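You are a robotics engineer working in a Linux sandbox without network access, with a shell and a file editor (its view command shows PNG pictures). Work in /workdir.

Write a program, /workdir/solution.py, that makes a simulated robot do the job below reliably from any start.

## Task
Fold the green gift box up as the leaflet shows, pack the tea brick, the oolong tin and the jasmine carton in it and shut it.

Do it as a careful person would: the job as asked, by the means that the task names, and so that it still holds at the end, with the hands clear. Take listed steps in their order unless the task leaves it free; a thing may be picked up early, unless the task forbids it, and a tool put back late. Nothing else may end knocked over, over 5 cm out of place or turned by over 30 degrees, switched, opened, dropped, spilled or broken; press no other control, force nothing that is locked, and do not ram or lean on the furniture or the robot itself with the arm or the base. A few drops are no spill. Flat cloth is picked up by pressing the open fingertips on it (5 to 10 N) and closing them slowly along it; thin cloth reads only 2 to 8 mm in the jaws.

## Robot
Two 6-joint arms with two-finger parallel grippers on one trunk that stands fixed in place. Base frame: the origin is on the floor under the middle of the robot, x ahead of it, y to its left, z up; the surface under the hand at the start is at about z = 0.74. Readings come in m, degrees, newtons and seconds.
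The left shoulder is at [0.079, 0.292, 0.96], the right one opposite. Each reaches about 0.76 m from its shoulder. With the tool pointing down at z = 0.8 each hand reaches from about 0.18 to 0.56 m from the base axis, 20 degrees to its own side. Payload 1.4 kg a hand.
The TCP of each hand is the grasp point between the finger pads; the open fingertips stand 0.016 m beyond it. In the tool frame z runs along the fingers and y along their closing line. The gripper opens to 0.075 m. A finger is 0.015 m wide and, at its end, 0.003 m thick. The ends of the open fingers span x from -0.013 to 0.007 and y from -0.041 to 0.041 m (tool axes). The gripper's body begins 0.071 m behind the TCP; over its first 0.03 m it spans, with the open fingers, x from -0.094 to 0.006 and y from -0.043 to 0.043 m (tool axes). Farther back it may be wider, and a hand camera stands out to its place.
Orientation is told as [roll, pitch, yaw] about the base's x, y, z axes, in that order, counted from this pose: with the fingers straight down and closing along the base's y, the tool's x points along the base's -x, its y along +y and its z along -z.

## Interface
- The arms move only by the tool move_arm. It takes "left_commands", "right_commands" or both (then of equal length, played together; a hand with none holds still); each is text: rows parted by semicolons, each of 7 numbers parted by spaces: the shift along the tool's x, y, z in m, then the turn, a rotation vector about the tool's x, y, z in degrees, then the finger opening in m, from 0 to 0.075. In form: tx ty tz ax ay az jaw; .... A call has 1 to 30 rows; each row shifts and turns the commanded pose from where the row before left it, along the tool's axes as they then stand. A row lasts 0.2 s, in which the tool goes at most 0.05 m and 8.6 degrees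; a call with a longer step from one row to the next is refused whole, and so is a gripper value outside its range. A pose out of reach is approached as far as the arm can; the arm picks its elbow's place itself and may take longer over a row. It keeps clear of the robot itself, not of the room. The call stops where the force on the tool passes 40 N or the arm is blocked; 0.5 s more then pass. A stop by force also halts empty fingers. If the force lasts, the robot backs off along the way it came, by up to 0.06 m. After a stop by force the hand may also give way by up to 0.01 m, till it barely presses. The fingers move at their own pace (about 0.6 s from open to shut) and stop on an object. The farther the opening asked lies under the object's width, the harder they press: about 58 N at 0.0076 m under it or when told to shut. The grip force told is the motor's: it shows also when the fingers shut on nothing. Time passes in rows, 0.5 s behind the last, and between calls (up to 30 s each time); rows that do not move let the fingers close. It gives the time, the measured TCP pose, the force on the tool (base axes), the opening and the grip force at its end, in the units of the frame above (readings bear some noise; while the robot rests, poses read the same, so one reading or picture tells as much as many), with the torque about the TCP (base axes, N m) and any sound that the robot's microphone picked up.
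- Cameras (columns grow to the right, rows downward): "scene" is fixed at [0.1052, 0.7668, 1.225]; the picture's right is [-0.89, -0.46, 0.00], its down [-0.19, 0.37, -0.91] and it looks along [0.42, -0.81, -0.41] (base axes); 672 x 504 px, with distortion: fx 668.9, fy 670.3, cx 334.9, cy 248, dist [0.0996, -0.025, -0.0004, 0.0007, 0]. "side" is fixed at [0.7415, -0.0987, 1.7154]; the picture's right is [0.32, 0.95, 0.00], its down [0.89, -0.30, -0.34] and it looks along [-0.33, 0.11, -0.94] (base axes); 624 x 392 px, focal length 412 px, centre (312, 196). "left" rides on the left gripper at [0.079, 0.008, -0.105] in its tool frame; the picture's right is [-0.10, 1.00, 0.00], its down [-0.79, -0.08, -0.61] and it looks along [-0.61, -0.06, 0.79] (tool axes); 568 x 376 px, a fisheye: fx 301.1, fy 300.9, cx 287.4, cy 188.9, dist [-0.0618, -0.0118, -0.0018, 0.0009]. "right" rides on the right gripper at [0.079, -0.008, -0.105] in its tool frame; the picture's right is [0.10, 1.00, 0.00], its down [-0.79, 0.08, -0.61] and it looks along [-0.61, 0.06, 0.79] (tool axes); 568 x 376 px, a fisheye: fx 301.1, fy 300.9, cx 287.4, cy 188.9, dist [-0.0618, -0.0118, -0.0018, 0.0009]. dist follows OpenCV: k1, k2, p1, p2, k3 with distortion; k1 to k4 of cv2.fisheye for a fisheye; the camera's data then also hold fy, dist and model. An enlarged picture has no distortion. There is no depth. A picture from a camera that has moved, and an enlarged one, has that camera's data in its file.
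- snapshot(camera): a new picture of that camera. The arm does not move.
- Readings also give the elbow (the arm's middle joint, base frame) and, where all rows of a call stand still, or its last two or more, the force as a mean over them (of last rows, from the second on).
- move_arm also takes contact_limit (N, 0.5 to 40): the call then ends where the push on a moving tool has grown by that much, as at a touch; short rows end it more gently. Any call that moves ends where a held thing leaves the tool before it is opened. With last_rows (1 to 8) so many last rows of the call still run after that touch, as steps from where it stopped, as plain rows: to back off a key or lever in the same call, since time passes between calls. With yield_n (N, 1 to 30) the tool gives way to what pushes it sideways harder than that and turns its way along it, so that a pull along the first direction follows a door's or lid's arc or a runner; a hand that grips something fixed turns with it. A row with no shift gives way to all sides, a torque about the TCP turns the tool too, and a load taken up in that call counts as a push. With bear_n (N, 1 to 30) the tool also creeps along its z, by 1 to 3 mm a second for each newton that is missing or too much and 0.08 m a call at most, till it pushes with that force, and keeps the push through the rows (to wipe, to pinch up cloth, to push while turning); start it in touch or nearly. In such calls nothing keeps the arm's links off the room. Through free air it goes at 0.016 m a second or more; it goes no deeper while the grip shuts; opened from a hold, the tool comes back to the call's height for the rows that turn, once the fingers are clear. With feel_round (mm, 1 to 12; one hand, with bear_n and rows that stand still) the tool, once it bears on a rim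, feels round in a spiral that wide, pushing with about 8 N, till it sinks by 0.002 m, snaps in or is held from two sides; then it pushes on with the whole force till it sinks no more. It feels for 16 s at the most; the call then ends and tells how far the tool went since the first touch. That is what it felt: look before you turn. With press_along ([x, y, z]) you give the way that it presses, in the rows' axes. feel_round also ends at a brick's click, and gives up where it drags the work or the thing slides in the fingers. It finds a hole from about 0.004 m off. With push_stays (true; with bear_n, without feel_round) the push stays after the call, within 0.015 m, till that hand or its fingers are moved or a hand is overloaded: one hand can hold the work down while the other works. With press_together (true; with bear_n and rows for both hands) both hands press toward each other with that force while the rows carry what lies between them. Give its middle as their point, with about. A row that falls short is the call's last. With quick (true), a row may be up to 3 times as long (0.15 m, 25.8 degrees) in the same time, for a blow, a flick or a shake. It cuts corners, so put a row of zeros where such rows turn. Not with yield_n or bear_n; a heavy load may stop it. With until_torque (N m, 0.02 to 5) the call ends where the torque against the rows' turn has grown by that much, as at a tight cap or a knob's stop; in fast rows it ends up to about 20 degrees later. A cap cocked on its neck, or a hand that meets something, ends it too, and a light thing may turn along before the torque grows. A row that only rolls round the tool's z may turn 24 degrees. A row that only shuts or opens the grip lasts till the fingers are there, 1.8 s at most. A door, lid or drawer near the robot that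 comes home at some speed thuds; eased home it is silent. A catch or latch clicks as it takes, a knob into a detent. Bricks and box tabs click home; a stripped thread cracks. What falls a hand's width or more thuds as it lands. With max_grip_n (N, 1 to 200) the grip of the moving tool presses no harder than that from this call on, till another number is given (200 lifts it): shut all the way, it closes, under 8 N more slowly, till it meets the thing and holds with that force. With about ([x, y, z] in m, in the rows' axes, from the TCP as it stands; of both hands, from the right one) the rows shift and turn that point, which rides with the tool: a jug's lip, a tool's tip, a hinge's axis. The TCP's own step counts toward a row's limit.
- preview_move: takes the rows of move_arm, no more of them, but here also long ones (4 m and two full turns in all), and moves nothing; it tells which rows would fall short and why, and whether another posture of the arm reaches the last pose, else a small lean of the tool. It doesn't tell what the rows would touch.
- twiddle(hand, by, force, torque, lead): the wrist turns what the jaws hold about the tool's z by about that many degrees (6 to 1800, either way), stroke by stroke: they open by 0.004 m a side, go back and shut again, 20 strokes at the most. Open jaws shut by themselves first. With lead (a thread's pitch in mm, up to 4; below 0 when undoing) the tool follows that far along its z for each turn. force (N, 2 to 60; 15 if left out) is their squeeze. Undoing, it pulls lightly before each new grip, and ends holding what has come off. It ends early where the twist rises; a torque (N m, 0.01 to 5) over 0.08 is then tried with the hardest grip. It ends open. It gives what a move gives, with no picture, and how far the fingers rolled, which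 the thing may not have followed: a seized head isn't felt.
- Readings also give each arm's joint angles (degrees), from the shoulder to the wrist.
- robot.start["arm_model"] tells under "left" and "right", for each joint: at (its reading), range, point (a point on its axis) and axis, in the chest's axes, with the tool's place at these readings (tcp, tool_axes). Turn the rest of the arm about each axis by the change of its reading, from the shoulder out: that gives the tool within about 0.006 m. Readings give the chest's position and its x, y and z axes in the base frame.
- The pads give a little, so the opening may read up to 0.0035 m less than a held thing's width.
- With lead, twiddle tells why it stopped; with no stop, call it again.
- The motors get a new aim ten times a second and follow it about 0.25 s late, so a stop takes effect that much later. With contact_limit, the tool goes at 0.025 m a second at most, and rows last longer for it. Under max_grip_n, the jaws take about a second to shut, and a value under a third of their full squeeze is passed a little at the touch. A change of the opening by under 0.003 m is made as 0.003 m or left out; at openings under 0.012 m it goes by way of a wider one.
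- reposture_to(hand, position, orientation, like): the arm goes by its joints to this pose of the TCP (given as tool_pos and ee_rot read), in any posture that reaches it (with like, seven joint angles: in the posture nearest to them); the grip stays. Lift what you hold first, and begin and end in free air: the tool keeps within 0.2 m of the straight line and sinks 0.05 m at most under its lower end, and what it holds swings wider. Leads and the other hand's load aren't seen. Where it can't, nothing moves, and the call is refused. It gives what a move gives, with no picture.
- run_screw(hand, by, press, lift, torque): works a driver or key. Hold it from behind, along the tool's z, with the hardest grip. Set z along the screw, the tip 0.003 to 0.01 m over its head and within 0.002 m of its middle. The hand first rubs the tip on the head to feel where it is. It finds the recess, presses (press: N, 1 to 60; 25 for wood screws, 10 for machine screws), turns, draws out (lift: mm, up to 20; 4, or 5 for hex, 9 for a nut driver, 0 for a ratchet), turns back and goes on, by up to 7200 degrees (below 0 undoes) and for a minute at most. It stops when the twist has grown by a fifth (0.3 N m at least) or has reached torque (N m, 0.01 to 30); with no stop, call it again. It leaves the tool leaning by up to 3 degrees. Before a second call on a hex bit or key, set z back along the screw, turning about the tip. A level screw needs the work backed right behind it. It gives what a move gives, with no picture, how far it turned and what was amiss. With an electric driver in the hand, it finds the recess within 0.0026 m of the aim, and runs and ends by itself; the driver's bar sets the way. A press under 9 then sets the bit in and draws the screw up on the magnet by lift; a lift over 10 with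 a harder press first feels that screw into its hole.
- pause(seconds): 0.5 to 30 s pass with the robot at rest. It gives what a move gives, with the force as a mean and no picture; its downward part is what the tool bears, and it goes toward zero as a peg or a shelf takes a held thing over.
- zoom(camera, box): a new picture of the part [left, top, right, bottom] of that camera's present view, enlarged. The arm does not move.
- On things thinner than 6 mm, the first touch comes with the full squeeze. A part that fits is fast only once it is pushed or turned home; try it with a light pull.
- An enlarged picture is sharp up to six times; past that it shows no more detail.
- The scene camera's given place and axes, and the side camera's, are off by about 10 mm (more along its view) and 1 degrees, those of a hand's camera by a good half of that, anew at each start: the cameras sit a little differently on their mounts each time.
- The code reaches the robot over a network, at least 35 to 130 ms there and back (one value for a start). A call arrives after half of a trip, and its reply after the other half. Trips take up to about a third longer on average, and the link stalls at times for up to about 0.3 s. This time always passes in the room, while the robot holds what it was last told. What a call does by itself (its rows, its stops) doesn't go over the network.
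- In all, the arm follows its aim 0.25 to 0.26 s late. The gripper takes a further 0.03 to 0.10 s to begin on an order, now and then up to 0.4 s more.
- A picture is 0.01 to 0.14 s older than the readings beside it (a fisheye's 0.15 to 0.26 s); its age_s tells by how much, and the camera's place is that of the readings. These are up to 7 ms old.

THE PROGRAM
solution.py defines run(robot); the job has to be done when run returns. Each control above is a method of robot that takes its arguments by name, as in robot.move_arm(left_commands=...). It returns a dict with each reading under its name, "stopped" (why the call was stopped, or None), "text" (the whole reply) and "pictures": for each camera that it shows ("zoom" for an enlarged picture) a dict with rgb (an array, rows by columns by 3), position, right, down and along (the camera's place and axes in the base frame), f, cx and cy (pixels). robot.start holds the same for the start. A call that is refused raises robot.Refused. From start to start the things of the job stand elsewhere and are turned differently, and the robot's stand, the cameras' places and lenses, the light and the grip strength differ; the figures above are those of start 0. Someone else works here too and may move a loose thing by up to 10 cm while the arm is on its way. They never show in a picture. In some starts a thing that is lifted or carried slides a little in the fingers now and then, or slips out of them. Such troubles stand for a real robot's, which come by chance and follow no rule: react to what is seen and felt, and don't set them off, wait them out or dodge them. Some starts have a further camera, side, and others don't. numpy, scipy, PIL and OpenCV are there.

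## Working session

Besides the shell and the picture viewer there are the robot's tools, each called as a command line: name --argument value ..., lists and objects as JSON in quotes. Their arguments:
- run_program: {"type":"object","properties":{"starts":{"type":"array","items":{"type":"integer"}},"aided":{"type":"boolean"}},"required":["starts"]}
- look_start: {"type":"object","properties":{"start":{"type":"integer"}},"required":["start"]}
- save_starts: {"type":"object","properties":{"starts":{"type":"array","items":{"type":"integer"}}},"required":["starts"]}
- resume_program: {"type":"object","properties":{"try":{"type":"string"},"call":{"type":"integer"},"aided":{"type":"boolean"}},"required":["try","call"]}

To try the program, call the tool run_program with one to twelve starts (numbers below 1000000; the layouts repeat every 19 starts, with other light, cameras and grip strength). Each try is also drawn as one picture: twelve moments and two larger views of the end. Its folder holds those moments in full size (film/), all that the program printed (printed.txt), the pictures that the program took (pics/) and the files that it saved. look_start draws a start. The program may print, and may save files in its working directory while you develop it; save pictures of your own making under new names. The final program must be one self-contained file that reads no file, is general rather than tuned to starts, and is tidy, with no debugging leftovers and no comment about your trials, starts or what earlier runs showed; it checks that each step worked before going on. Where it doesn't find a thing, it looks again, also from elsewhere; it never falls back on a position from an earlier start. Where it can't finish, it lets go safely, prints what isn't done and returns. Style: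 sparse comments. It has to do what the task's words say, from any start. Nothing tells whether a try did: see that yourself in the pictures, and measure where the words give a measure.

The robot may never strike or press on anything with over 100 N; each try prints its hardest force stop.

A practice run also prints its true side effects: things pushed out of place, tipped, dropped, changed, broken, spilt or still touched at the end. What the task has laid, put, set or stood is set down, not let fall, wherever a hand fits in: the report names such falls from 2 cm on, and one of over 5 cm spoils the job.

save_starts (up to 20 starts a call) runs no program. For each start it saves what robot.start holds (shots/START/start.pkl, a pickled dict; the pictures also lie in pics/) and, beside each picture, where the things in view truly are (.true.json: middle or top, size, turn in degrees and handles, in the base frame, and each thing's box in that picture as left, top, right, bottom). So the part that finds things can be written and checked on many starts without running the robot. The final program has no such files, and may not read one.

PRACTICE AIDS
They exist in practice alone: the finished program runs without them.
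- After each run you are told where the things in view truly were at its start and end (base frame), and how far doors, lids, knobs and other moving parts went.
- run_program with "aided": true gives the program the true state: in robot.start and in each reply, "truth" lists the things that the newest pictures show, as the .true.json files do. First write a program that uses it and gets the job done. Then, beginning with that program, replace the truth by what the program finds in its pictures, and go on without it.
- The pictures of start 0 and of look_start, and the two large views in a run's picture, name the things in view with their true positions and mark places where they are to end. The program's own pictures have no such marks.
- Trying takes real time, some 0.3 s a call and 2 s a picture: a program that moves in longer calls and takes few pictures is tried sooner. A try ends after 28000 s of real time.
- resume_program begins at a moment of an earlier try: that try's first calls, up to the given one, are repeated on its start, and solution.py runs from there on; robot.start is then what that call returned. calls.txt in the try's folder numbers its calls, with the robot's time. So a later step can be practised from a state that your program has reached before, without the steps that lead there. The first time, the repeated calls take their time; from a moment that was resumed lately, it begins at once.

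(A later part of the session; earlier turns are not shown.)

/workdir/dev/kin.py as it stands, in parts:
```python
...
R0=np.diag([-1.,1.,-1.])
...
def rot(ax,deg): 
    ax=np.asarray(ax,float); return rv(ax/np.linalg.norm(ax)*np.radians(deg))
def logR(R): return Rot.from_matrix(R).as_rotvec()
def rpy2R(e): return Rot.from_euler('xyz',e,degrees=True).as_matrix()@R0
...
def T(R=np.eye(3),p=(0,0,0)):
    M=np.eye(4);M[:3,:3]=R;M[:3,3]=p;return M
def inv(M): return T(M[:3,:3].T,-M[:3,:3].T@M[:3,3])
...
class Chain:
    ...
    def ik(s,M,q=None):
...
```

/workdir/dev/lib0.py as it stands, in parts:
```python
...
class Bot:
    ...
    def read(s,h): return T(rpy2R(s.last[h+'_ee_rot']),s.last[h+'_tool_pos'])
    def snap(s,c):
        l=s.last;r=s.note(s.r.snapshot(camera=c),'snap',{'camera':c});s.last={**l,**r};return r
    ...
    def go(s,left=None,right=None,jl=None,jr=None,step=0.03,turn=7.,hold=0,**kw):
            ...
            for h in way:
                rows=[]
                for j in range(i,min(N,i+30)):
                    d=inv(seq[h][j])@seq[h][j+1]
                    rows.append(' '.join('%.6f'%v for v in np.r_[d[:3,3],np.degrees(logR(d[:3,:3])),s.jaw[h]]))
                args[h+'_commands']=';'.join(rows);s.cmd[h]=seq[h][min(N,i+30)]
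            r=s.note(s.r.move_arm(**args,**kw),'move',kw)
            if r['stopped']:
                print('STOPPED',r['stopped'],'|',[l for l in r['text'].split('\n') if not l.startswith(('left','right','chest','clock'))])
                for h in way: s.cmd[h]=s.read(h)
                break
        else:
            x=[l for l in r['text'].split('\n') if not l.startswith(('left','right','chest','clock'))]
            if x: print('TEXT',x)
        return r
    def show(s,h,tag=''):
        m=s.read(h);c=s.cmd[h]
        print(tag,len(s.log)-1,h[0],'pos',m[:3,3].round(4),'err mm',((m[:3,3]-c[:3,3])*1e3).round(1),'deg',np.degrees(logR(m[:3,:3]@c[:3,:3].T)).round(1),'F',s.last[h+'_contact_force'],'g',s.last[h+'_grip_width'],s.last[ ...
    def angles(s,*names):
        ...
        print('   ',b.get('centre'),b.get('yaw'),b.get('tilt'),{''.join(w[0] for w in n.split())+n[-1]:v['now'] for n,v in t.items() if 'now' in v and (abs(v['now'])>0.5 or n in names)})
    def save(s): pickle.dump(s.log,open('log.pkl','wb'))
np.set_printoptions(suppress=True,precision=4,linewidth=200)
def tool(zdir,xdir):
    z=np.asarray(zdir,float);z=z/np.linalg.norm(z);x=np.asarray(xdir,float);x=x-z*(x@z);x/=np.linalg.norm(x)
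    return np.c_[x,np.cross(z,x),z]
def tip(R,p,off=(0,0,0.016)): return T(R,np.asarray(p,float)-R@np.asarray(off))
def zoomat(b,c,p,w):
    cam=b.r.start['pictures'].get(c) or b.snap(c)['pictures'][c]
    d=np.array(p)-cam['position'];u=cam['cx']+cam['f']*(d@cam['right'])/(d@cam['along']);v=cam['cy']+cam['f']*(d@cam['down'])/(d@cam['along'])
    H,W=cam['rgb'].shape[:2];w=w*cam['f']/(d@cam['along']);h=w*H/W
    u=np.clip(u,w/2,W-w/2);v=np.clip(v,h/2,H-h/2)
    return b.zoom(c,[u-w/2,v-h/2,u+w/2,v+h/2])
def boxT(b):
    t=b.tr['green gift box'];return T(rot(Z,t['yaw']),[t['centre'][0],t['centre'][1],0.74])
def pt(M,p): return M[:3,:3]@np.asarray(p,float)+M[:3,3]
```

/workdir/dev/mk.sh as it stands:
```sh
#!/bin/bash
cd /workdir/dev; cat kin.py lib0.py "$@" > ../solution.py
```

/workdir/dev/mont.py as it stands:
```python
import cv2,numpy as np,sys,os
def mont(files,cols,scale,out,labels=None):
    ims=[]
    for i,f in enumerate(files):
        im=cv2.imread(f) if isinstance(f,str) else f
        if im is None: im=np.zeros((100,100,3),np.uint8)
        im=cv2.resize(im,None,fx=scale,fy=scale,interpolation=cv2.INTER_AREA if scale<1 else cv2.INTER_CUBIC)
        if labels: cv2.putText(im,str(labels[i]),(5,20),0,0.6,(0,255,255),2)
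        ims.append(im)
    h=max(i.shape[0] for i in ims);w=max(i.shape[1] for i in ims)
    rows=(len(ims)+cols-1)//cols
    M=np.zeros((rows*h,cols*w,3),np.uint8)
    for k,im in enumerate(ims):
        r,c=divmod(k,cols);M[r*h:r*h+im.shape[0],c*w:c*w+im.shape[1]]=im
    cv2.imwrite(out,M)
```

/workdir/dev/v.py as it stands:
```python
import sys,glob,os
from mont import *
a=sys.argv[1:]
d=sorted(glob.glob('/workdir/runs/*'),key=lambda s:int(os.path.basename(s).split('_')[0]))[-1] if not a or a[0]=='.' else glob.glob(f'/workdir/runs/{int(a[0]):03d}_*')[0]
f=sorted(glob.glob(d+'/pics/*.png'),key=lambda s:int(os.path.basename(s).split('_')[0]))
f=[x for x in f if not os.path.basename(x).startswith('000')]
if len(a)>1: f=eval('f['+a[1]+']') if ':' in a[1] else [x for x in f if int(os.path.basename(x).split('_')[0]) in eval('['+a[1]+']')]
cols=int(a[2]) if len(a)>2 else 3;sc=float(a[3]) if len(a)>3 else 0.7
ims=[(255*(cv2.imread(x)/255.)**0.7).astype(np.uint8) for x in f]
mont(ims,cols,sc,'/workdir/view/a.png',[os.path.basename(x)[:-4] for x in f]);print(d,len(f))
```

run_program --starts '[8]' --aided true

```text
start 8: the program ran to its end; ended at 15 s after 18 calls; force stops 0; side effects: gift box is still touched; picture: runs/004_start8/film.png
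truly, at the start (base frame, m): green gift box middle [0.427, 0.009, 0.741], turned -89.0 degrees; tea brick middle [0.618, 0.309, 0.75], turned -127.0 degrees; green gift box inside top [0.431, 0.009, 0.743], turned -89.0 degrees; oolong tin middle [0.34, 0.336, 0.751], turned 2.0 degrees; jasmine carton middle [0.609, -0.303, 0.751], turned -91.0 degrees; green gift box left inner wall middle [0.424, 0.196, 0.741], turned to 0.0 degrees (shut 90.0, open 0.0); green gift box left front ear middle [0.343, 0.121, 0.741], turned to -0.0 degrees (shut 90.0, open 0.0); green gift box left wall top middle [0.424, 0.164, 0.741], turned to 0.0 degrees (shut 90.0, open 0.0); green gift box left outer wall middle [0.425, 0.132, 0.741], turned to -0.0 degrees (shut 90.0, open 0.0); green gift box right front ear middle [0.347, -0.106, 0.741], turned to -0.0 degrees (shut 90.0, open 0.0); green gift box right outer wall middle [0.429, -0.113, 0.741], turned to -0.0 degrees (shut 90.0, open 0.0); green gift box right wall top middle [0.43, -0.146, 0.741], turned to 0.0 degrees (shut 90.0, open 0.0); green gift box front wall middle [0.344, 0.008, 0.741], turned to 0.0 degrees (shut 90.0, open 0.0); green gift box right inner wall middle [0.43, -0.177, 0.741], turned to 0.0 degrees (shut 90.0, open 0.0); green gift box left back ear middle [0.507, 0.124, 0.741], turned to 0.0 degrees (shut 90.0, open 0.0); green gift box right back ear middle [0.511, -0.103, 0.741], turned to 0.0 degrees (shut 90.0, open 0.0)
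truly, at the end (base frame, m): green gift box middle [0.427, 0.009, 0.741], turned -89.0 degrees; tea brick middle [0.618, 0.309, 0.75], turned -127.0 degrees; green gift box inside top [0.431, 0.009, 0.743], turned -89.0 degrees; oolong tin middle [0.34, 0.336, 0.751], turned 2.0 degrees; jasmine carton middle [0.609, -0.303, 0.751], turned -91.0 degrees; green gift box front wall middle [0.344, 0.008, 0.741], turned to 0.0 degrees (shut 90.0, open 0.0); green gift box left outer wall middle [0.425, 0.132, 0.741], turned to 0.0 degrees (shut 90.0, open 0.0); green gift box right front ear middle [0.347, -0.106, 0.742], turned to 0.0 degrees (shut 90.0, open 0.0); green gift box back wall middle [0.51, 0.011, 0.741], turned to 0.0 degrees (shut 90.0, open 0.0); green gift box left back ear middle [0.507, 0.124, 0.741], turned to 0.0 degrees (shut 90.0, open 0.0); green gift box left wall top middle [0.424, 0.164, 0.741], turned to -0.0 degrees (shut 90.0, open 0.0); green gift box left front ear middle [0.343, 0.121, 0.741], turned to 0.0 degrees (shut 90.0, open 0.0); green gift box left inner wall middle [0.424, 0.196, 0.742], turned to -0.0 degrees (shut 90.0, open 0.0); green gift box right outer wall middle [0.429, -0.113, 0.741], turned to 0.0 degrees (shut 90.0, open 0.0); green gift box lid middle [0.591, 0.012, 0.742], turned to -0.0 degrees (shut 90.0, open 0.0); green gift box left lid wing middle [0.59, 0.115, 0.741], turned to 0.0 degrees (shut 90.0, open 0.0)
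truly, parts that move: green gift box left inner wall turns from 90 (shut) to 0 (open) degrees: 0 at the start, 0 to 0 on the way, -0 at the end; green gift box left front ear turns from 90 (shut) to 0 (open) degrees: -0 at the start, -0 to -0 on the way, 0 at the end; green gift box left wall top turns from 90 (shut) to 0 (open) degrees: 0 at the start, 0 to 0 on the way, -0 at the end; green gift box left outer wall turns from 90 (shut) to 0 (open) degrees: -0 at the start, -0 to -0 on the way, 0 at the end; green gift box right front ear turns from 90 (shut) to 0 (open) degrees: -0 at the start, -0 to -0 on the way, 0 at the end; green gift box right outer wall turns from 90 (shut) to 0 (open) degrees: -0 at the start, -0 to -0 on the way, 0 at the end; green gift box right wall top turns from 90 (shut) to 0 (open) degrees: 0 at the start, 0 to 0 on the way, 0 at the end; green gift box front wall turns from 90 (shut) to 0 (open) degrees: 0 at the start, 0 to 0 on the way, 0 at the end
 mm [0.7 0.7 3.3] deg [-0.1 -0.2  0.3] F [0.8, -0.5, 1.2] g 0.0 46.0
0.012 3 r pos [ 0.2977 -0.0424  0.7701] err mm [-0.2  0.9  2.1] deg [ 0.2 -0.2 -0.2] F [1.0, 0.2, 1.6] g 0.0 46.0
0.008 4 l pos [0.427  0.0645 0.7668] err mm [1.  0.2 3.7] deg [-0.2 -0.3  0.2] F [0.3, 0.0, 1.9] g 0.0 45.7
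0.008 4 r pos [ 0.2975 -0.0429  0.7666] err mm [-0.4  0.4  2.6] deg [ 0.2 -0.2 -0.3] F [-0.4, 0.7, 1.1] g 0.0 46.1
0.004 5 l pos [0.4268 0.0647 0.7628] err mm [0.8 0.4 3.7] deg [-0.1 -0.2  0.3] F [-0.7, 0.3, 1.0] g 0.0 46.4
0.004 5 r pos [ 0.2976 -0.0421  0.7617] err mm [-0.3  1.2  1.7] deg [ 0.2 -0.2 -0.2] F [0.7, 1.3, 3.0] g 0.0 46.1
0.0 6 l pos [0.4271 0.0645 0.7587] err mm [1.1 0.2 3.6] deg [-0.2 -0.3  0.2] F [0.6, 0.7, 0.2] g 0.0 45.9
0.0 6 r pos [ 0.2977 -0.0428  0.7583] err mm [-0.2  0.5  2.3] deg [ 0.1 -0.2 -0.2] F [0.1, -0.3, 2.2] g 0.0 45.8
-0.004 7 l pos [0.4275 0.0642 0.7571] err mm [ 1.5 -0.1  6. ] deg [-0.2 -0.3  0.2] F [-4.9, 4.0, 3.0] g 0.0 45.9
-0.004 7 r pos [ 0.2979 -0.0425  0.7559] err mm [0.  0.8 3.9] deg [ 0.1 -0.2 -0.2] F [-0.9, -0.7, 3.5] g 0.0 45.8
-0.008 8 l pos [0.4275 0.0642 0.7571] err mm [ 1.5 -0.1 10. ] deg [-0.2 -0.4  0.2] F [-0.5, 1.1, 4.9] g 0.0 46.7
-0.008 8 r pos [ 0.2976 -0.0423  0.7558] err mm [-0.3  1.   7.8] deg [ 0.1 -0.2 -0.1] F [-0.5, -0.9, 5.4] g 0.0 45.9
-0.012 9 l pos [0.4275 0.0641 0.7568] err mm [ 1.5 -0.2 13.7] deg [-0.2 -0.4  0.2] F [-0.7, 0.8, 6.1] g 0.0 45.3
-0.012 9 r pos [ 0.298  -0.0426  0.7557] err mm [ 0.1  0.7 11.7] deg [ 0.1 -0.2 -0.2] F [-1.4, -0.3, 6.9] g 0.0 46.0
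    [0.427, 0.009, 0.741] -89.0 0 {}
 12 r pos [ 0.2982 -0.0428  0.7563] err mm [0.3 0.5 4.3] deg [ 0.1 -0.2 -0.2] F [-0.5, 1.0, 1.0] g 0.0 46.0
-0.12 13 r pos [ 0.3026 -0.0437  0.756 ] err mm [-5.3 -0.6  4. ] deg [-0.3  0.4 -0.1] F [-2.6, -1.0, 4.8] g 0.0 45.9
    [0.427, 0.009, 0.741] -89.0 0 {}
-0.116 14 r pos [ 0.3027 -0.0435  0.756 ] err mm [-9.2 -0.5  4. ] deg [-0.4  0.5 -0.1] F [-3.4, -1.7, 3.4] g 0.0 46.4
    [0.427, 0.009, 0.741] -89.0 0 {}
-0.112 15 r pos [ 0.3027 -0.0435  0.756 ] err mm [-13.2  -0.6   4. ] deg [-0.4  0.5 -0.1] F [-2.7, -1.7, 2.7] g 0.0 45.6
    [0.427, 0.009, 0.741] -89.0 0 {}
-0.108 16 r pos [ 0.3027 -0.0435  0.756 ] err mm [-17.2  -0.6   4. ] deg [-0.4  0.5 -0.1] F [-2.8, -1.0, 2.3] g 0.0 45.8
    [0.427, 0.009, 0.741] -89.0 0 {}
-0.104 17 r pos [ 0.3027 -0.0435  0.756 ] err mm [-21.2  -0.7   4. ] deg [-0.4  0.5 -0.1] F [-3.8, -1.1, 3.0] g 0.0 45.5
    [0.427, 0.009, 0.741] -89.0 0 {}
    [0.427, 0.009, 0.741] -89.0 0 {}
```

```bash
cd /workdir/dev; python3 v.py . : 3 0.8
```

```text
/workdir/runs/004_start8 3
```

View /workdir/view/a.png

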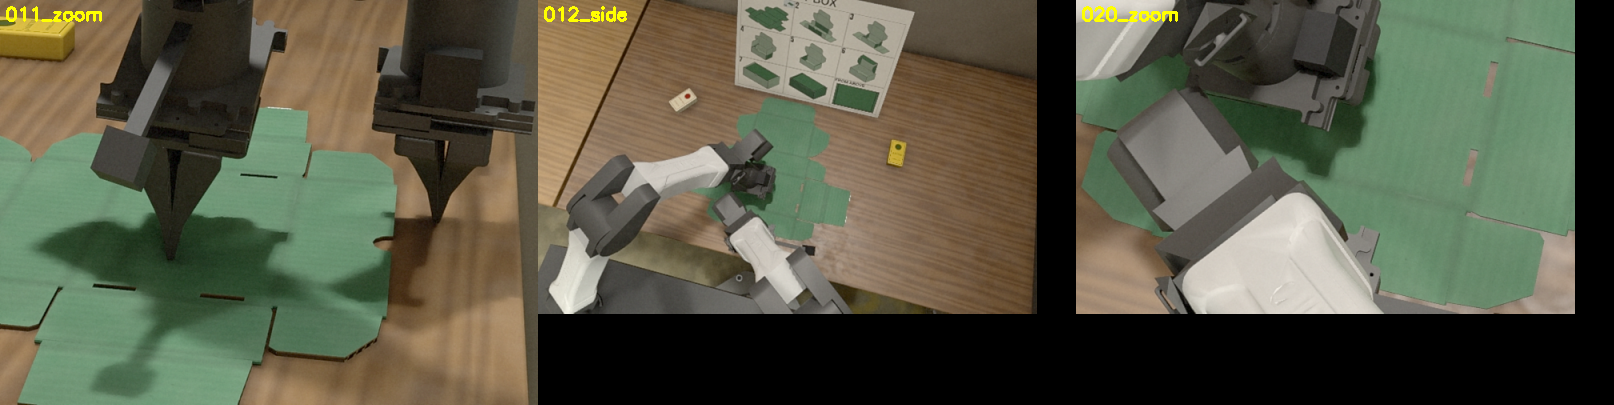

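```bash
cd /workdir/dev; python3 -c "
import pickle
L=pickle.load(open('../runs/004_start8/log.pkl','rb'))
for i in (9,13,17): print(i,L[i][2]['text'],'\n')
print(L[10][2].keys())
print([t['name'] for t in L[12][2]['truth']])
"
```

```text
9 clock: 10.0
left_tool_pos: [0.4275, 0.0641, 0.7568]
left_ee_rot: [0.4, -19.5, -88.9]
left_contact_force: [-0.7, 0.8, 6.1]
left_wrist_torque: [0.01, 0.07, -0.01]
left_grip_width: 0.0
left_finger_force: 45.3
left_joint angles: [31.2, 45.2, 0.0, 93.6, 30.1, 73.8, -56.1]
left_elbow: [0.2371, 0.1921, 1.1459]
right_tool_pos: [0.298, -0.0426, 0.7557]
right_ee_rot: [-0.2, -0.1, 90.8]
right_contact_force: [-1.4, -0.3, 6.9]
right_wrist_torque: [0.05, 0.06, 0.0]
right_grip_width: 0.0
right_finger_force: 46.0
right_joint angles: [51.8, 40.5, 0.0, 103.9, 35.3, 90.1, -39.0]
right_elbow: [0.178, -0.149, 1.1612]
left joints allow a turn about the tool's z of: [10.0, -100.0]
right joints allow a turn about the tool's z of: [10.0, -80.0]
chest position: [-0.0, -0.0002, 0.96]
chest axes: [[1.0, 0.0, 0.0002], [0.0, 1.0, 0.0], [-0.0002, 0.0, 1.0]] 

13 clock: 11.7
left_tool_pos: [0.4275, 0.0642, 0.7569]
left_ee_rot: [0.4, -19.5, -88.9]
left_contact_force: [-1.0, -1.1, 7.1]
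left_wrist_torque: [-0.02, -0.07, -0.05]
left_grip_width: 0.0
left_finger_force: 46.5
left_joint angles: [31.2, 45.2, 0.0, 93.6, 30.1, 73.8, -56.1]
left_elbow: [0.237, 0.1931, 1.1461]
right_tool_pos: [0.3026, -0.0437, 0.756]
right_ee_rot: [0.4, 0.3, 90.9]
right_contact_force: [-2.6, -1.0, 4.8]
right_wrist_torque: [-0.03, 0.13, -0.08]
right_grip_width: 0.0
right_finger_force: 45.9
right_joint angles: [51.1, 41.3, 0.0, 102.4, 36.7, 89.9, -39.8]
right_elbow: [0.1818, -0.149, 1.158]
right joints allow a turn about the tool's z of: [0.0, -70.0]
chest position: [0.0001, -0.0002, 0.96]
chest axes: [[1.0, 0.0, 0.0001], [0.0, 1.0, 0.0], [-0.0001, 0.0, 1.0]] 

17 clock: 14.7
left_tool_pos: [0.4275, 0.0642, 0.7569]
left_ee_rot: [0.4, -19.5, -88.9]
left_contact_force: [-0.8, 1.2, 6.4]
left_wrist_torque: [0.03, 0.05, 0.01]
left_grip_width: 0.0
left_finger_force: 45.6
left_joint angles: [31.2, 45.2, 0.0, 93.6, 30.1, 73.8, -56.1]
left_elbow: [0.237, 0.1931, 1.1461]
right_tool_pos: [0.3027, -0.0435, 0.756]
right_ee_rot: [0.5, 0.4, 90.9]
right_contact_force: [-3.8, -1.1, 3.0]
right_wrist_torque: [0.02, -0.13, 0.0]
right_grip_width: 0.0
right_finger_force: 45.5
right_joint angles: [51.1, 41.5, 0.0, 102.1, 37.0, 89.9, -39.8]
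right_elbow: [0.1821, -0.1479, 1.158]
right hand out of reach, approached as far as the arm can: row 1 (row 1: the arm would meet the other arm; short by 0.004 m and 0.0 degrees)
right joints allow a turn about the tool's z of: [0.0, -70.0]
chest position: [0.0001, -0.0002, 0.96]
chest axes: [[1.0, 0.0, 0.0002], [0.0, 1.0, 0.0], [-0.0002, 0.0, 1.0]] 

dict_keys(['stopped', 'text', '3.10 times; it has an f, cx and cy of its own', 'truth'])
['green gift box', 'tea brick', 'green gift box inside', 'oolong tin', 'jasmine carton', 'green gift box front wall', 'green gift box left outer wall', 'green gift box right front ear', 'green gift box back wall', 'green gift box left back ear', 'green gift box left wall top', 'green gift box left front ear', 'green gift box left inner wall', 'green gift box right outer wall', 'green gift box lid', 'green gift box left lid wing']
```

```bash
cd /workdir; python3 - <<'E'
s=open('dev/lib0.py').read()
s=s.replace("""            x=[l for l in r['text'].split('\\n') if not l.startswith(('left','right','chest','clock'))]""","""            x=[l for l in r['text'].split('\\n') if not l.startswith(('left_','right_','chest','clock')) and 'joints allow' not in l]""")
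s=s.replace("""if not l.startswith(('left','right','chest','clock'))])""","""if not l.startswith(('left_','right_','chest','clock')) and 'joints allow' not in l])""")
s=s.replace("""        print(tag,len(s.log)-1,h[0],'pos',m[:3,3].round(4),'err mm',((m[:3,3]-c[:3,3])*1e3).round(1),'deg',np.degrees(logR(m[:3,:3]@c[:3,:3].T)).round(1),'F',s.last[h+'_contact_force'],'g',s.last[h+'_grip_width'],s.last[h+'_finger_force'])""",
"""        B=getattr(s,'B',np.eye(4));f=lambda v,k='%.1f':' '.join(k%x for x in v)
        print(tag,'#%d'%(len(s.log)-1),h[0],'tip',f(1e3*(inv(B)@m@[0,0,.016,1])[:3]),'| err',f(B[:3,:3].T@(m[:3,3]-c[:3,3])*1e3),'| %.1f deg'%np.degrees(np.linalg.norm(logR(m[:3,:3]@c[:3,:3].T))),'| F',f(B[:3,:3].T@s.last[h+'_contact_force'],'%.0f'),'g%.1f'%(1e3*s.last[h+'_grip_width']),s.ang())""")
s=s.replace("""    def save(s)""","""    def ang(s):
        t={t['name'].replace('green gift box ',''):t for t in s.last.get('truth') or []}
        b=t.get('green gift box');o=''
        if b and hasattr(s,'B'):
            d=inv(s.B)@np.r_[b['centre'],1];y=(b['yaw']-np.degrees(np.arctan2(s.B[1,0],s.B[0,0]))+180)%360-180
            if np.abs(d[:2]).max()>0.0015 or abs(y)>0.5 or b['tilt']>0 or d[2]>0.0025: o='BOX %.0f %.0f %.0f y%.0f t%.0f '%(*(d[:3]*1e3),y,b['tilt'])
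        sh=lambda n:{'lid':'lid','tuck flap':'tuck'}.get(n) or ''.join(w[0] for w in n.split()).upper()
        return o+' '.join('%s=%.0f'%(sh(n),v['now']) for n,v in t.items() if 'now' in v and abs(v['now'])>0.5)
    def save(s)""")
open('dev/lib0.py','w').write(s)
E
cat > dev/e2.py <<'E'
def run(robot):
    b=Bot(robot);B=b.B=boxT(b)
    RL=tool([0.7,0,-1],[-1,0,0]);RR=tool([-0.0,0.2,-1],[1,0,0])
    b.go(left=B@tip(RL,[-0.06,0,0.1]),right=B@tip(RR,[0.06,-0.125,0.1]),jl=0,jr=0)
    b.go(left=B@tip(RL,[-0.06,0,0.02]),right=B@tip(RR,[0.06,-0.125,0.02]))
    b.go(left=B@tip(RL,[-0.06,0,-0.03]),right=B@tip(RR,[0.06,-0.125,-0.005]),step=0.008);b.show('left');b.show('right')
    b.snap('scene')
    for y in (-0.115,-0.110,-0.105,-0.10,-0.095):
        b.go(right=B@tip(RR,[0.06,y,-0.004]));b.show('right',y)
    zoomat(b,'scene',pt(B,[0.06,-0.11,0.01]),0.1)
    for z in (0,0.004,0.008,0.012,0.018):
        b.go(right=B@tip(RR,[0.06,-0.095,z]));b.show('right',z)
    zoomat(b,'scene',pt(B,[0.06,-0.11,0.01]),0.1)
    b.snap('scene')
    for a in (30,45,60,75,90):
        r=0.042;a=np.radians(a)
        b.go(right=B@tip(RR,[0.06,-0.054-r*np.cos(a),r*np.sin(a)]),step=0.006);b.show('right',a)
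    b.snap('scene');b.show('right')
    for y in (-0.064,-0.074,-0.084,-0.094):
        b.go(right=B@tip(RR,[0.06,y,0.04]),step=0.006);b.show('right',y)
    b.save()
E
dev/mk.sh e2.py
```

```text
(no output)
```

run_program --starts '[8]' --aided true

```text
start 8: the program ran to its end; ended at 23 s after 27 calls; force stops 0; side effects: gift box is still touched; picture: runs/005_start8/film.png
truly, at the start (base frame, m): green gift box middle [0.427, 0.009, 0.741], turned -89.0 degrees; tea brick middle [0.618, 0.309, 0.75], turned -127.0 degrees; green gift box inside top [0.431, 0.009, 0.743], turned -89.0 degrees; oolong tin middle [0.34, 0.336, 0.751], turned 2.0 degrees; jasmine carton middle [0.609, -0.303, 0.751], turned -91.0 degrees; green gift box left inner wall middle [0.424, 0.196, 0.741], turned to 0.0 degrees (shut 90.0, open 0.0); green gift box left front ear middle [0.343, 0.121, 0.741], turned to -0.0 degrees (shut 90.0, open 0.0); green gift box left wall top middle [0.424, 0.164, 0.741], turned to 0.0 degrees (shut 90.0, open 0.0); green gift box left outer wall middle [0.425, 0.132, 0.741], turned to -0.0 degrees (shut 90.0, open 0.0); green gift box right front ear middle [0.347, -0.106, 0.741], turned to -0.0 degrees (shut 90.0, open 0.0); green gift box right outer wall middle [0.429, -0.113, 0.741], turned to -0.0 degrees (shut 90.0, open 0.0); green gift box right wall top middle [0.43, -0.146, 0.741], turned to 0.0 degrees (shut 90.0, open 0.0); green gift box front wall middle [0.344, 0.008, 0.741], turned to 0.0 degrees (shut 90.0, open 0.0); green gift box right inner wall middle [0.43, -0.177, 0.741], turned to 0.0 degrees (shut 90.0, open 0.0); green gift box left back ear middle [0.507, 0.124, 0.741], turned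 to 0.0 degrees (shut 90.0, open 0.0); green gift box right back ear middle [0.511, -0.103, 0.741], turned to 0.0 degrees (shut 90.0, open 0.0)
truly, at the end (base frame, m): green gift box middle [0.435, 0.002, 0.741], turned -89.0 degrees; tea brick middle [0.618, 0.309, 0.75], turned -127.0 degrees; green gift box inside top [0.439, 0.002, 0.743], turned -89.0 degrees; oolong tin middle [0.34, 0.336, 0.751], turned 2.0 degrees; jasmine carton middle [0.609, -0.303, 0.751], turned -91.0 degrees; green gift box left outer wall middle [0.433, 0.124, 0.741], turned to 0.0 degrees (shut 90.0, open 0.0); green gift box front wall middle [0.352, 0.0, 0.742], turned to 0.2 degrees (shut 90.0, open 0.0); green gift box right front ear middle [0.355, -0.113, 0.742], turned to -0.0 degrees (shut 90.0, open 0.0); green gift box left wall top middle [0.432, 0.156, 0.742], turned to -0.0 degrees (shut 90.0, open 0.0); green gift box left back ear middle [0.515, 0.117, 0.742], turned to 0.0 degrees (shut 90.0, open 0.0); green gift box left front ear middle [0.351, 0.114, 0.742], turned to 0.0 degrees (shut 90.0, open 0.0); green gift box back wall middle [0.518, 0.003, 0.742], turned to 0.0 degrees (shut 90.0, open 0.0); green gift box left inner wall middle [0.432, 0.188, 0.742], turned to -0.0 degrees (shut 90.0, open 0.0); green gift box right outer wall middle [0.437, -0.121, 0.742], turned to 0.2 degrees (shut 90.0, open 0.0); green gift box right wall top middle [0.438, -0.153, 0.742], turned to -0.0 degrees (shut 90.0, open 0.0); green gift box left lid wing middle [0.598, 0.108, 0.742], turned to 0.1 degrees (shut 90.0, open 0.0)
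truly, parts that move: green gift box left inner wall turns from 90 (shut) to 0 (open) degrees: 0 at the start, 0 to 0 on the way, -0 at the end; green gift box left front ear turns from 90 (shut) to 0 (open) degrees: -0 at the start, -0 to -0 on the way, 0 at the end; green gift box left wall top turns from 90 (shut) to 0 (open) degrees: 0 at the start, 0 to 0 on the way, -0 at the end; green gift box left outer wall turns from 90 (shut) to 0 (open) degrees: -0 at the start, -0 to -0 on the way, 0 at the end; green gift box right front ear turns from 90 (shut) to 0 (open) degrees: -0 at the start, -0 to -0 on the way, -0 at the end; green gift box right outer wall turns from 90 (shut) to 0 (open) degrees: -0 at the start, -0 to 0.2 on the way, 0.2 at the end; green gift box right wall top turns from 90 (shut) to 0 (open) degrees: 0 at the start, 0 to 0 on the way, -0 at the end; green gift box front wall turns from 90 (shut) to 0 (open) degrees: 0 at the start, 0 to 0.2 on the way, 0.2 at the end
 #3 l tip -53.3 11.1 2.3 | err 6.3 10.7 32.0 | 2.7 deg | F -5 -8 15 g0.0 BOX 7 7 1 y0 t0 
 #3 r tip 58.0 -125.2 -1.2 | err -1.9 -0.2 3.8 | 0.3 deg | F -1 -1 5 g0.0 BOX 7 7 1 y0 t0 
-0.115 #5 r tip 59.1 -121.1 -1.1 | err -0.9 -5.9 2.9 | 0.8 deg | F 3 -5 4 g0.0 BOX 7 8 1 y0 t0 
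-0.11 #6 r tip 59.2 -117.2 -0.8 | err -0.8 -6.9 3.2 | 1.0 deg | F 1 -2 3 g0.0 BOX 7 8 1 y0 t0 
-0.105 #7 r tip 59.1 -113.1 -1.0 | err -0.8 -7.7 3.1 | 1.3 deg | F 1 -3 3 g0.0 BOX 7 8 1 y0 t0 
-0.1 #8 r tip 58.9 -108.7 -0.9 | err -1.0 -8.3 3.2 | 1.5 deg | F 2 -3 2 g0.0 BOX 7 8 1 y0 t0 
-0.095 #9 r tip 57.8 -103.0 -1.3 | err -2.1 -7.7 2.7 | 1.1 deg | F 3 -6 4 g0.0 BOX 7 8 1 y0 t0 
0 #11 r tip 57.5 -101.9 -0.5 | err -2.4 -6.6 -0.5 | 1.1 deg | F 0 -2 0 g0.0 BOX 7 8 1 y0 t0 
0.004 #12 r tip 57.4 -101.6 -0.2 | err -2.5 -6.3 -4.2 | 1.1 deg | F -1 -2 -0 g0.0 BOX 7 8 1 y0 t0 
0.008 #13 r tip 58.8 -100.0 3.8 | err -1.1 -4.7 -4.2 | 1.0 deg | F -0 -2 -2 g0.0 BOX 7 8 1 y0 t0 
0.012 #14 r tip 57.8 -99.3 8.4 | err -2.1 -4.1 -3.6 | 0.9 deg | F -3 2 -3 g0.0 BOX 7 8 1 y0 t0 
0.018 #15 r tip 59.0 -99.3 13.9 | err -0.9 -4.1 -4.1 | 0.9 deg | F -1 0 -1 g0.0 BOX 7 8 1 y0 t0 
0.5235987755982988 #18 r tip 58.1 -93.6 17.6 | err -1.8 -3.0 -3.4 | 0.8 deg | F 0 -1 -0 g0.0 BOX 7 8 1 y0 t0 
0.7853981633974483 #19 r tip 59.4 -87.4 25.2 | err -0.6 -3.5 -4.5 | 0.7 deg | F 3 -2 -2 g0.0 BOX 7 8 1 y0 t0 
1.0471975511965976 #20 r tip 60.1 -78.3 31.9 | err 0.1 -3.1 -4.5 | 0.6 deg | F 2 -1 -1 g0.0 BOX 7 8 1 y0 t0 
1.3089969389957472 #21 r tip 57.4 -65.8 40.8 | err -2.5 -0.9 0.2 | 0.5 deg | F 2 -3 0 g0.0 BOX 7 8 1 y0 t0 
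1.5707963267948966 #22 r tip 58.6 -55.2 42.3 | err -1.3 -1.2 0.3 | 0.4 deg | F 3 -3 1 g0.0 BOX 7 8 1 y0 t0 
 #23 r tip 58.6 -55.2 42.3 | err -1.3 -1.2 0.3 | 0.4 deg | F 3 -3 1 g0.0 BOX 7 8 1 y0 t0 
-0.064 #24 r tip 60.8 -64.4 37.4 | err 0.7 -0.2 -2.6 | 0.6 deg | F -4 4 -1 g0.0 BOX 7 8 1 y0 t0 
-0.074 #25 r tip 60.8 -75.1 36.7 | err 0.7 -0.9 -3.3 | 0.7 deg | F -2 3 -0 g0.0 BOX 7 8 1 y0 t0 
-0.084 #26 r tip 60.3 -84.7 37.4 | err 0.3 -0.5 -2.6 | 0.7 deg | F -2 2 -1 g0.0 BOX 7 8 1 y0 t0 
-0.094 #27 r tip 59.6 -94.5 37.9 | err -0.4 -0.3 -2.1 | 0.6 deg | F -6 5 -2 g0.0 BOX 7 8 1 y0 t0
```

```bash
cd /workdir/dev; python3 v.py . : 4 0.7
```

```text
/workdir/runs/005_start8 5
```

View /workdir/view/a.png

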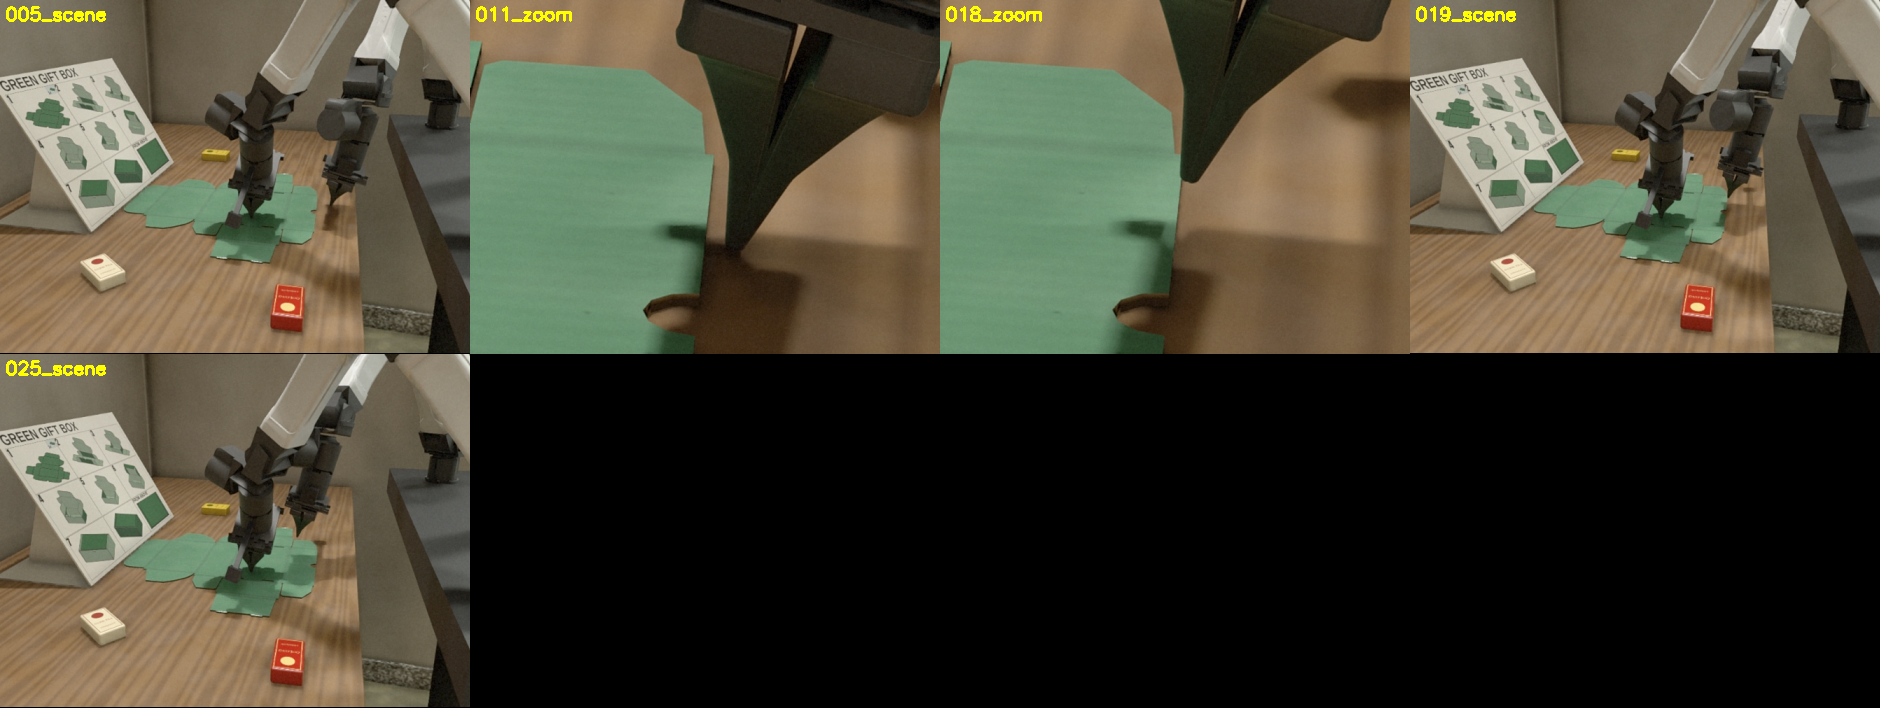

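```bash
cd /workdir; cat > dev/e3.py <<'E'
def run(robot):
    b=Bot(robot);B=b.B=boxT(b)
    P=lambda p,e:T(rpy2R(e),p)
    park={'left':P([0.3,0.42,1.0],[0,0,0]),'right':P([0.3,-0.42,1.0],[0,0,0])}
    b.go(**park)
    for c in ('side','scene'):
        zoomat(b,c,pt(B,[0,0.07,0]),0.75)
        for p in ([-0.11,-0.03,0],[0.11,-0.03,0],[-0.07,0.17,0],[0.07,0.17,0]): zoomat(b,c,pt(B,p),0.32)
    rng=np.random.default_rng(1)
    for h,sg in (('left',1),('right',-1)):
        ch=Chain(robot.start['arm_model'][h],np.array([0,0,0.96]));n=0
        while n<24:
            p=pt(B,[rng.uniform(-0.15,0.15),rng.uniform(-0.12,0.15),rng.uniform(0.06,0.2)])
            R=rot(X,rng.uniform(-45,15)*sg)@rot(Y,rng.uniform(-30,30))@rot(Z,rng.uniform(-130,70)*sg)@R0
            M=tip(R,p);q,e=ch.ik(M)
            cam=M@[0.079,0,-0.105,1];al=R@[-0.61,0,0.79];d=pt(B,[0,0.05,0])-cam[:3]
            if e>1e-4 or (np.minimum(q-ch.rng[:,0],ch.rng[:,1]-q)<0.1).any() or cam[0]<0.22 or al@d/np.linalg.norm(d)<0.75 or cam[2]<0.84: continue
            r=robot.preview_move(**{h+'_commands':' '.join(str(v) for v in np.r_[(inv(b.cmd[h])@M)[:3,3],np.degrees(logR(b.cmd[h][:3,:3].T@R)),0.075])})
            if n==0: print(r['text'])
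            if 'short' in r['text'] and 'would meet' in r['text']: print(r['text'][:200]);continue
            b.go(**{h:M},hold=1,**{'jl' if h=='left' else 'jr':0.075 if n%3 else 0.0});b.snap(h);n+=1
        b.go(**{h:park[h]})
    b.save()
E
dev/mk.sh e3.py
```

```text
(no output)
```

run_program --starts '[9]' --aided true

```text
start 9: the program ran to its end; ended at 137 s after 157 calls; force stops 0; side effects: none; picture: runs/006_start9/film.png
truly, at the start (base frame, m): green gift box middle [0.364, 0.01, 0.741], turned -86.0 degrees; tea brick middle [0.348, 0.376, 0.75], turned 164.0 degrees; green gift box inside top [0.368, 0.011, 0.743], turned -86.0 degrees; oolong tin middle [0.493, 0.231, 0.751], turned -77.0 degrees; jasmine carton middle [0.315, -0.298, 0.751], turned -86.0 degrees; green gift box left inner wall middle [0.351, 0.197, 0.741], turned to 0.0 degrees (shut 90.0, open 0.0); green gift box left wall top middle [0.353, 0.165, 0.741], turned to 0.0 degrees (shut 90.0, open 0.0); green gift box left outer wall middle [0.355, 0.133, 0.741], turned to -0.0 degrees (shut 90.0, open 0.0); green gift box right front ear middle [0.291, -0.109, 0.741], turned to -0.0 degrees (shut 90.0, open 0.0); green gift box front wall middle [0.282, 0.004, 0.741], turned to 0.0 degrees (shut 90.0, open 0.0); green gift box left front ear middle [0.275, 0.118, 0.741], turned to -0.0 degrees (shut 90.0, open 0.0); green gift box right outer wall middle [0.373, -0.112, 0.741], turned to -0.0 degrees (shut 90.0, open 0.0); green gift box left back ear middle [0.437, 0.13, 0.741], turned to 0.0 degrees (shut 90.0, open 0.0); green gift box right wall top middle [0.375, -0.144, 0.741], turned to 0.0 degrees (shut 90.0, open 0.0); green gift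 box right inner wall middle [0.378, -0.176, 0.741], turned to 0.0 degrees (shut 90.0, open 0.0); green gift box right back ear middle [0.454, -0.097, 0.741], turned to 0.0 degrees (shut 90.0, open 0.0)
truly, at the end (base frame, m): green gift box middle [0.364, 0.01, 0.741], turned -86.0 degrees; tea brick middle [0.348, 0.376, 0.75], turned 164.0 degrees; green gift box inside top [0.368, 0.011, 0.743], turned -86.0 degrees; oolong tin middle [0.493, 0.231, 0.751], turned -77.0 degrees; jasmine carton middle [0.315, -0.298, 0.751], turned -86.0 degrees; green gift box back wall middle [0.447, 0.016, 0.741], turned to -0.0 degrees (shut 90.0, open 0.0); green gift box left back ear middle [0.437, 0.13, 0.741], turned to 0.0 degrees (shut 90.0, open 0.0); green gift box lid middle [0.528, 0.022, 0.741], turned to -0.0 degrees (shut 90.0, open 0.0); green gift box left outer wall middle [0.355, 0.133, 0.741], turned to -0.0 degrees (shut 90.0, open 0.0); green gift box right back ear middle [0.454, -0.097, 0.741], turned to 0.0 degrees (shut 90.0, open 0.0); green gift box front wall middle [0.282, 0.004, 0.741], turned to 0.0 degrees (shut 90.0, open 0.0); green gift box left lid wing middle [0.521, 0.125, 0.741], turned to 0.0 degrees (shut 90.0, open 0.0); green gift box left wall top middle [0.353, 0.165, 0.741], turned to 0.0 degrees (shut 90.0, open 0.0); green gift box right outer wall middle [0.373, -0.112, 0.741], turned to -0.0 degrees (shut 90.0, open 0.0); green gift box left front ear middle [0.275, 0.118, 0.741], turned to -0.0 degrees (shut 90.0, open 0.0); green gift box right lid wing middle [0.536, -0.081, 0.741], turned to 0.0 degrees (shut 90.0, open 0.0)
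truly, parts that move: green gift box left inner wall turns from 90 (shut) to 0 (open) degrees: 0 at the start, 0 to 0 on the way, 0 at the end; green gift box left wall top turns from 90 (shut) to 0 (open) degrees: 0 at the start, 0 to 0 on the way, 0 at the end; green gift box left outer wall turns from 90 (shut) to 0 (open) degrees: -0 at the start, -0 to -0 on the way, -0 at the end; green gift box right front ear turns from 90 (shut) to 0 (open) degrees: -0 at the start, -0 to -0 on the way, -0 at the end; green gift box front wall turns from 90 (shut) to 0 (open) degrees: 0 at the start, 0 to 0 on the way, 0 at the end; green gift box left front ear turns from 90 (shut) to 0 (open) degrees: -0 at the start, -0 to -0 on the way, -0 at the end; green gift box right outer wall turns from 90 (shut) to 0 (open) degrees: -0 at the start, -0 to -0 on the way, -0 at the end; green gift box left back ear turns from 90 (shut) to 0 (open) degrees: 0 at the start, 0 to 0 on the way, 0 at the end
every row is in reach
every row is in reach
TEXT ['right hand out of reach, approached as far as the arm can: row 5 (row 5: joint 4 at its end (1 is at the shoulder); short by 0.009 m and 7.0 degrees)']
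TEXT ['right hand out of reach, approached as far as the arm can: row 6 (row 6: joint 6 at its end (1 is at the shoulder); short by 0.003 m and 3.0 degrees)']
TEXT ['right hand out of reach, approached as far as the arm can: row 3 (row 3: joint 4 at its end (1 is at the shoulder); short by 0.025 m and 4.0 degrees)']
```

```bash
cd /workdir/dev; python3 v.py . 0:16 4 0.7
```

```text
/workdir/runs/006_start9 16
```

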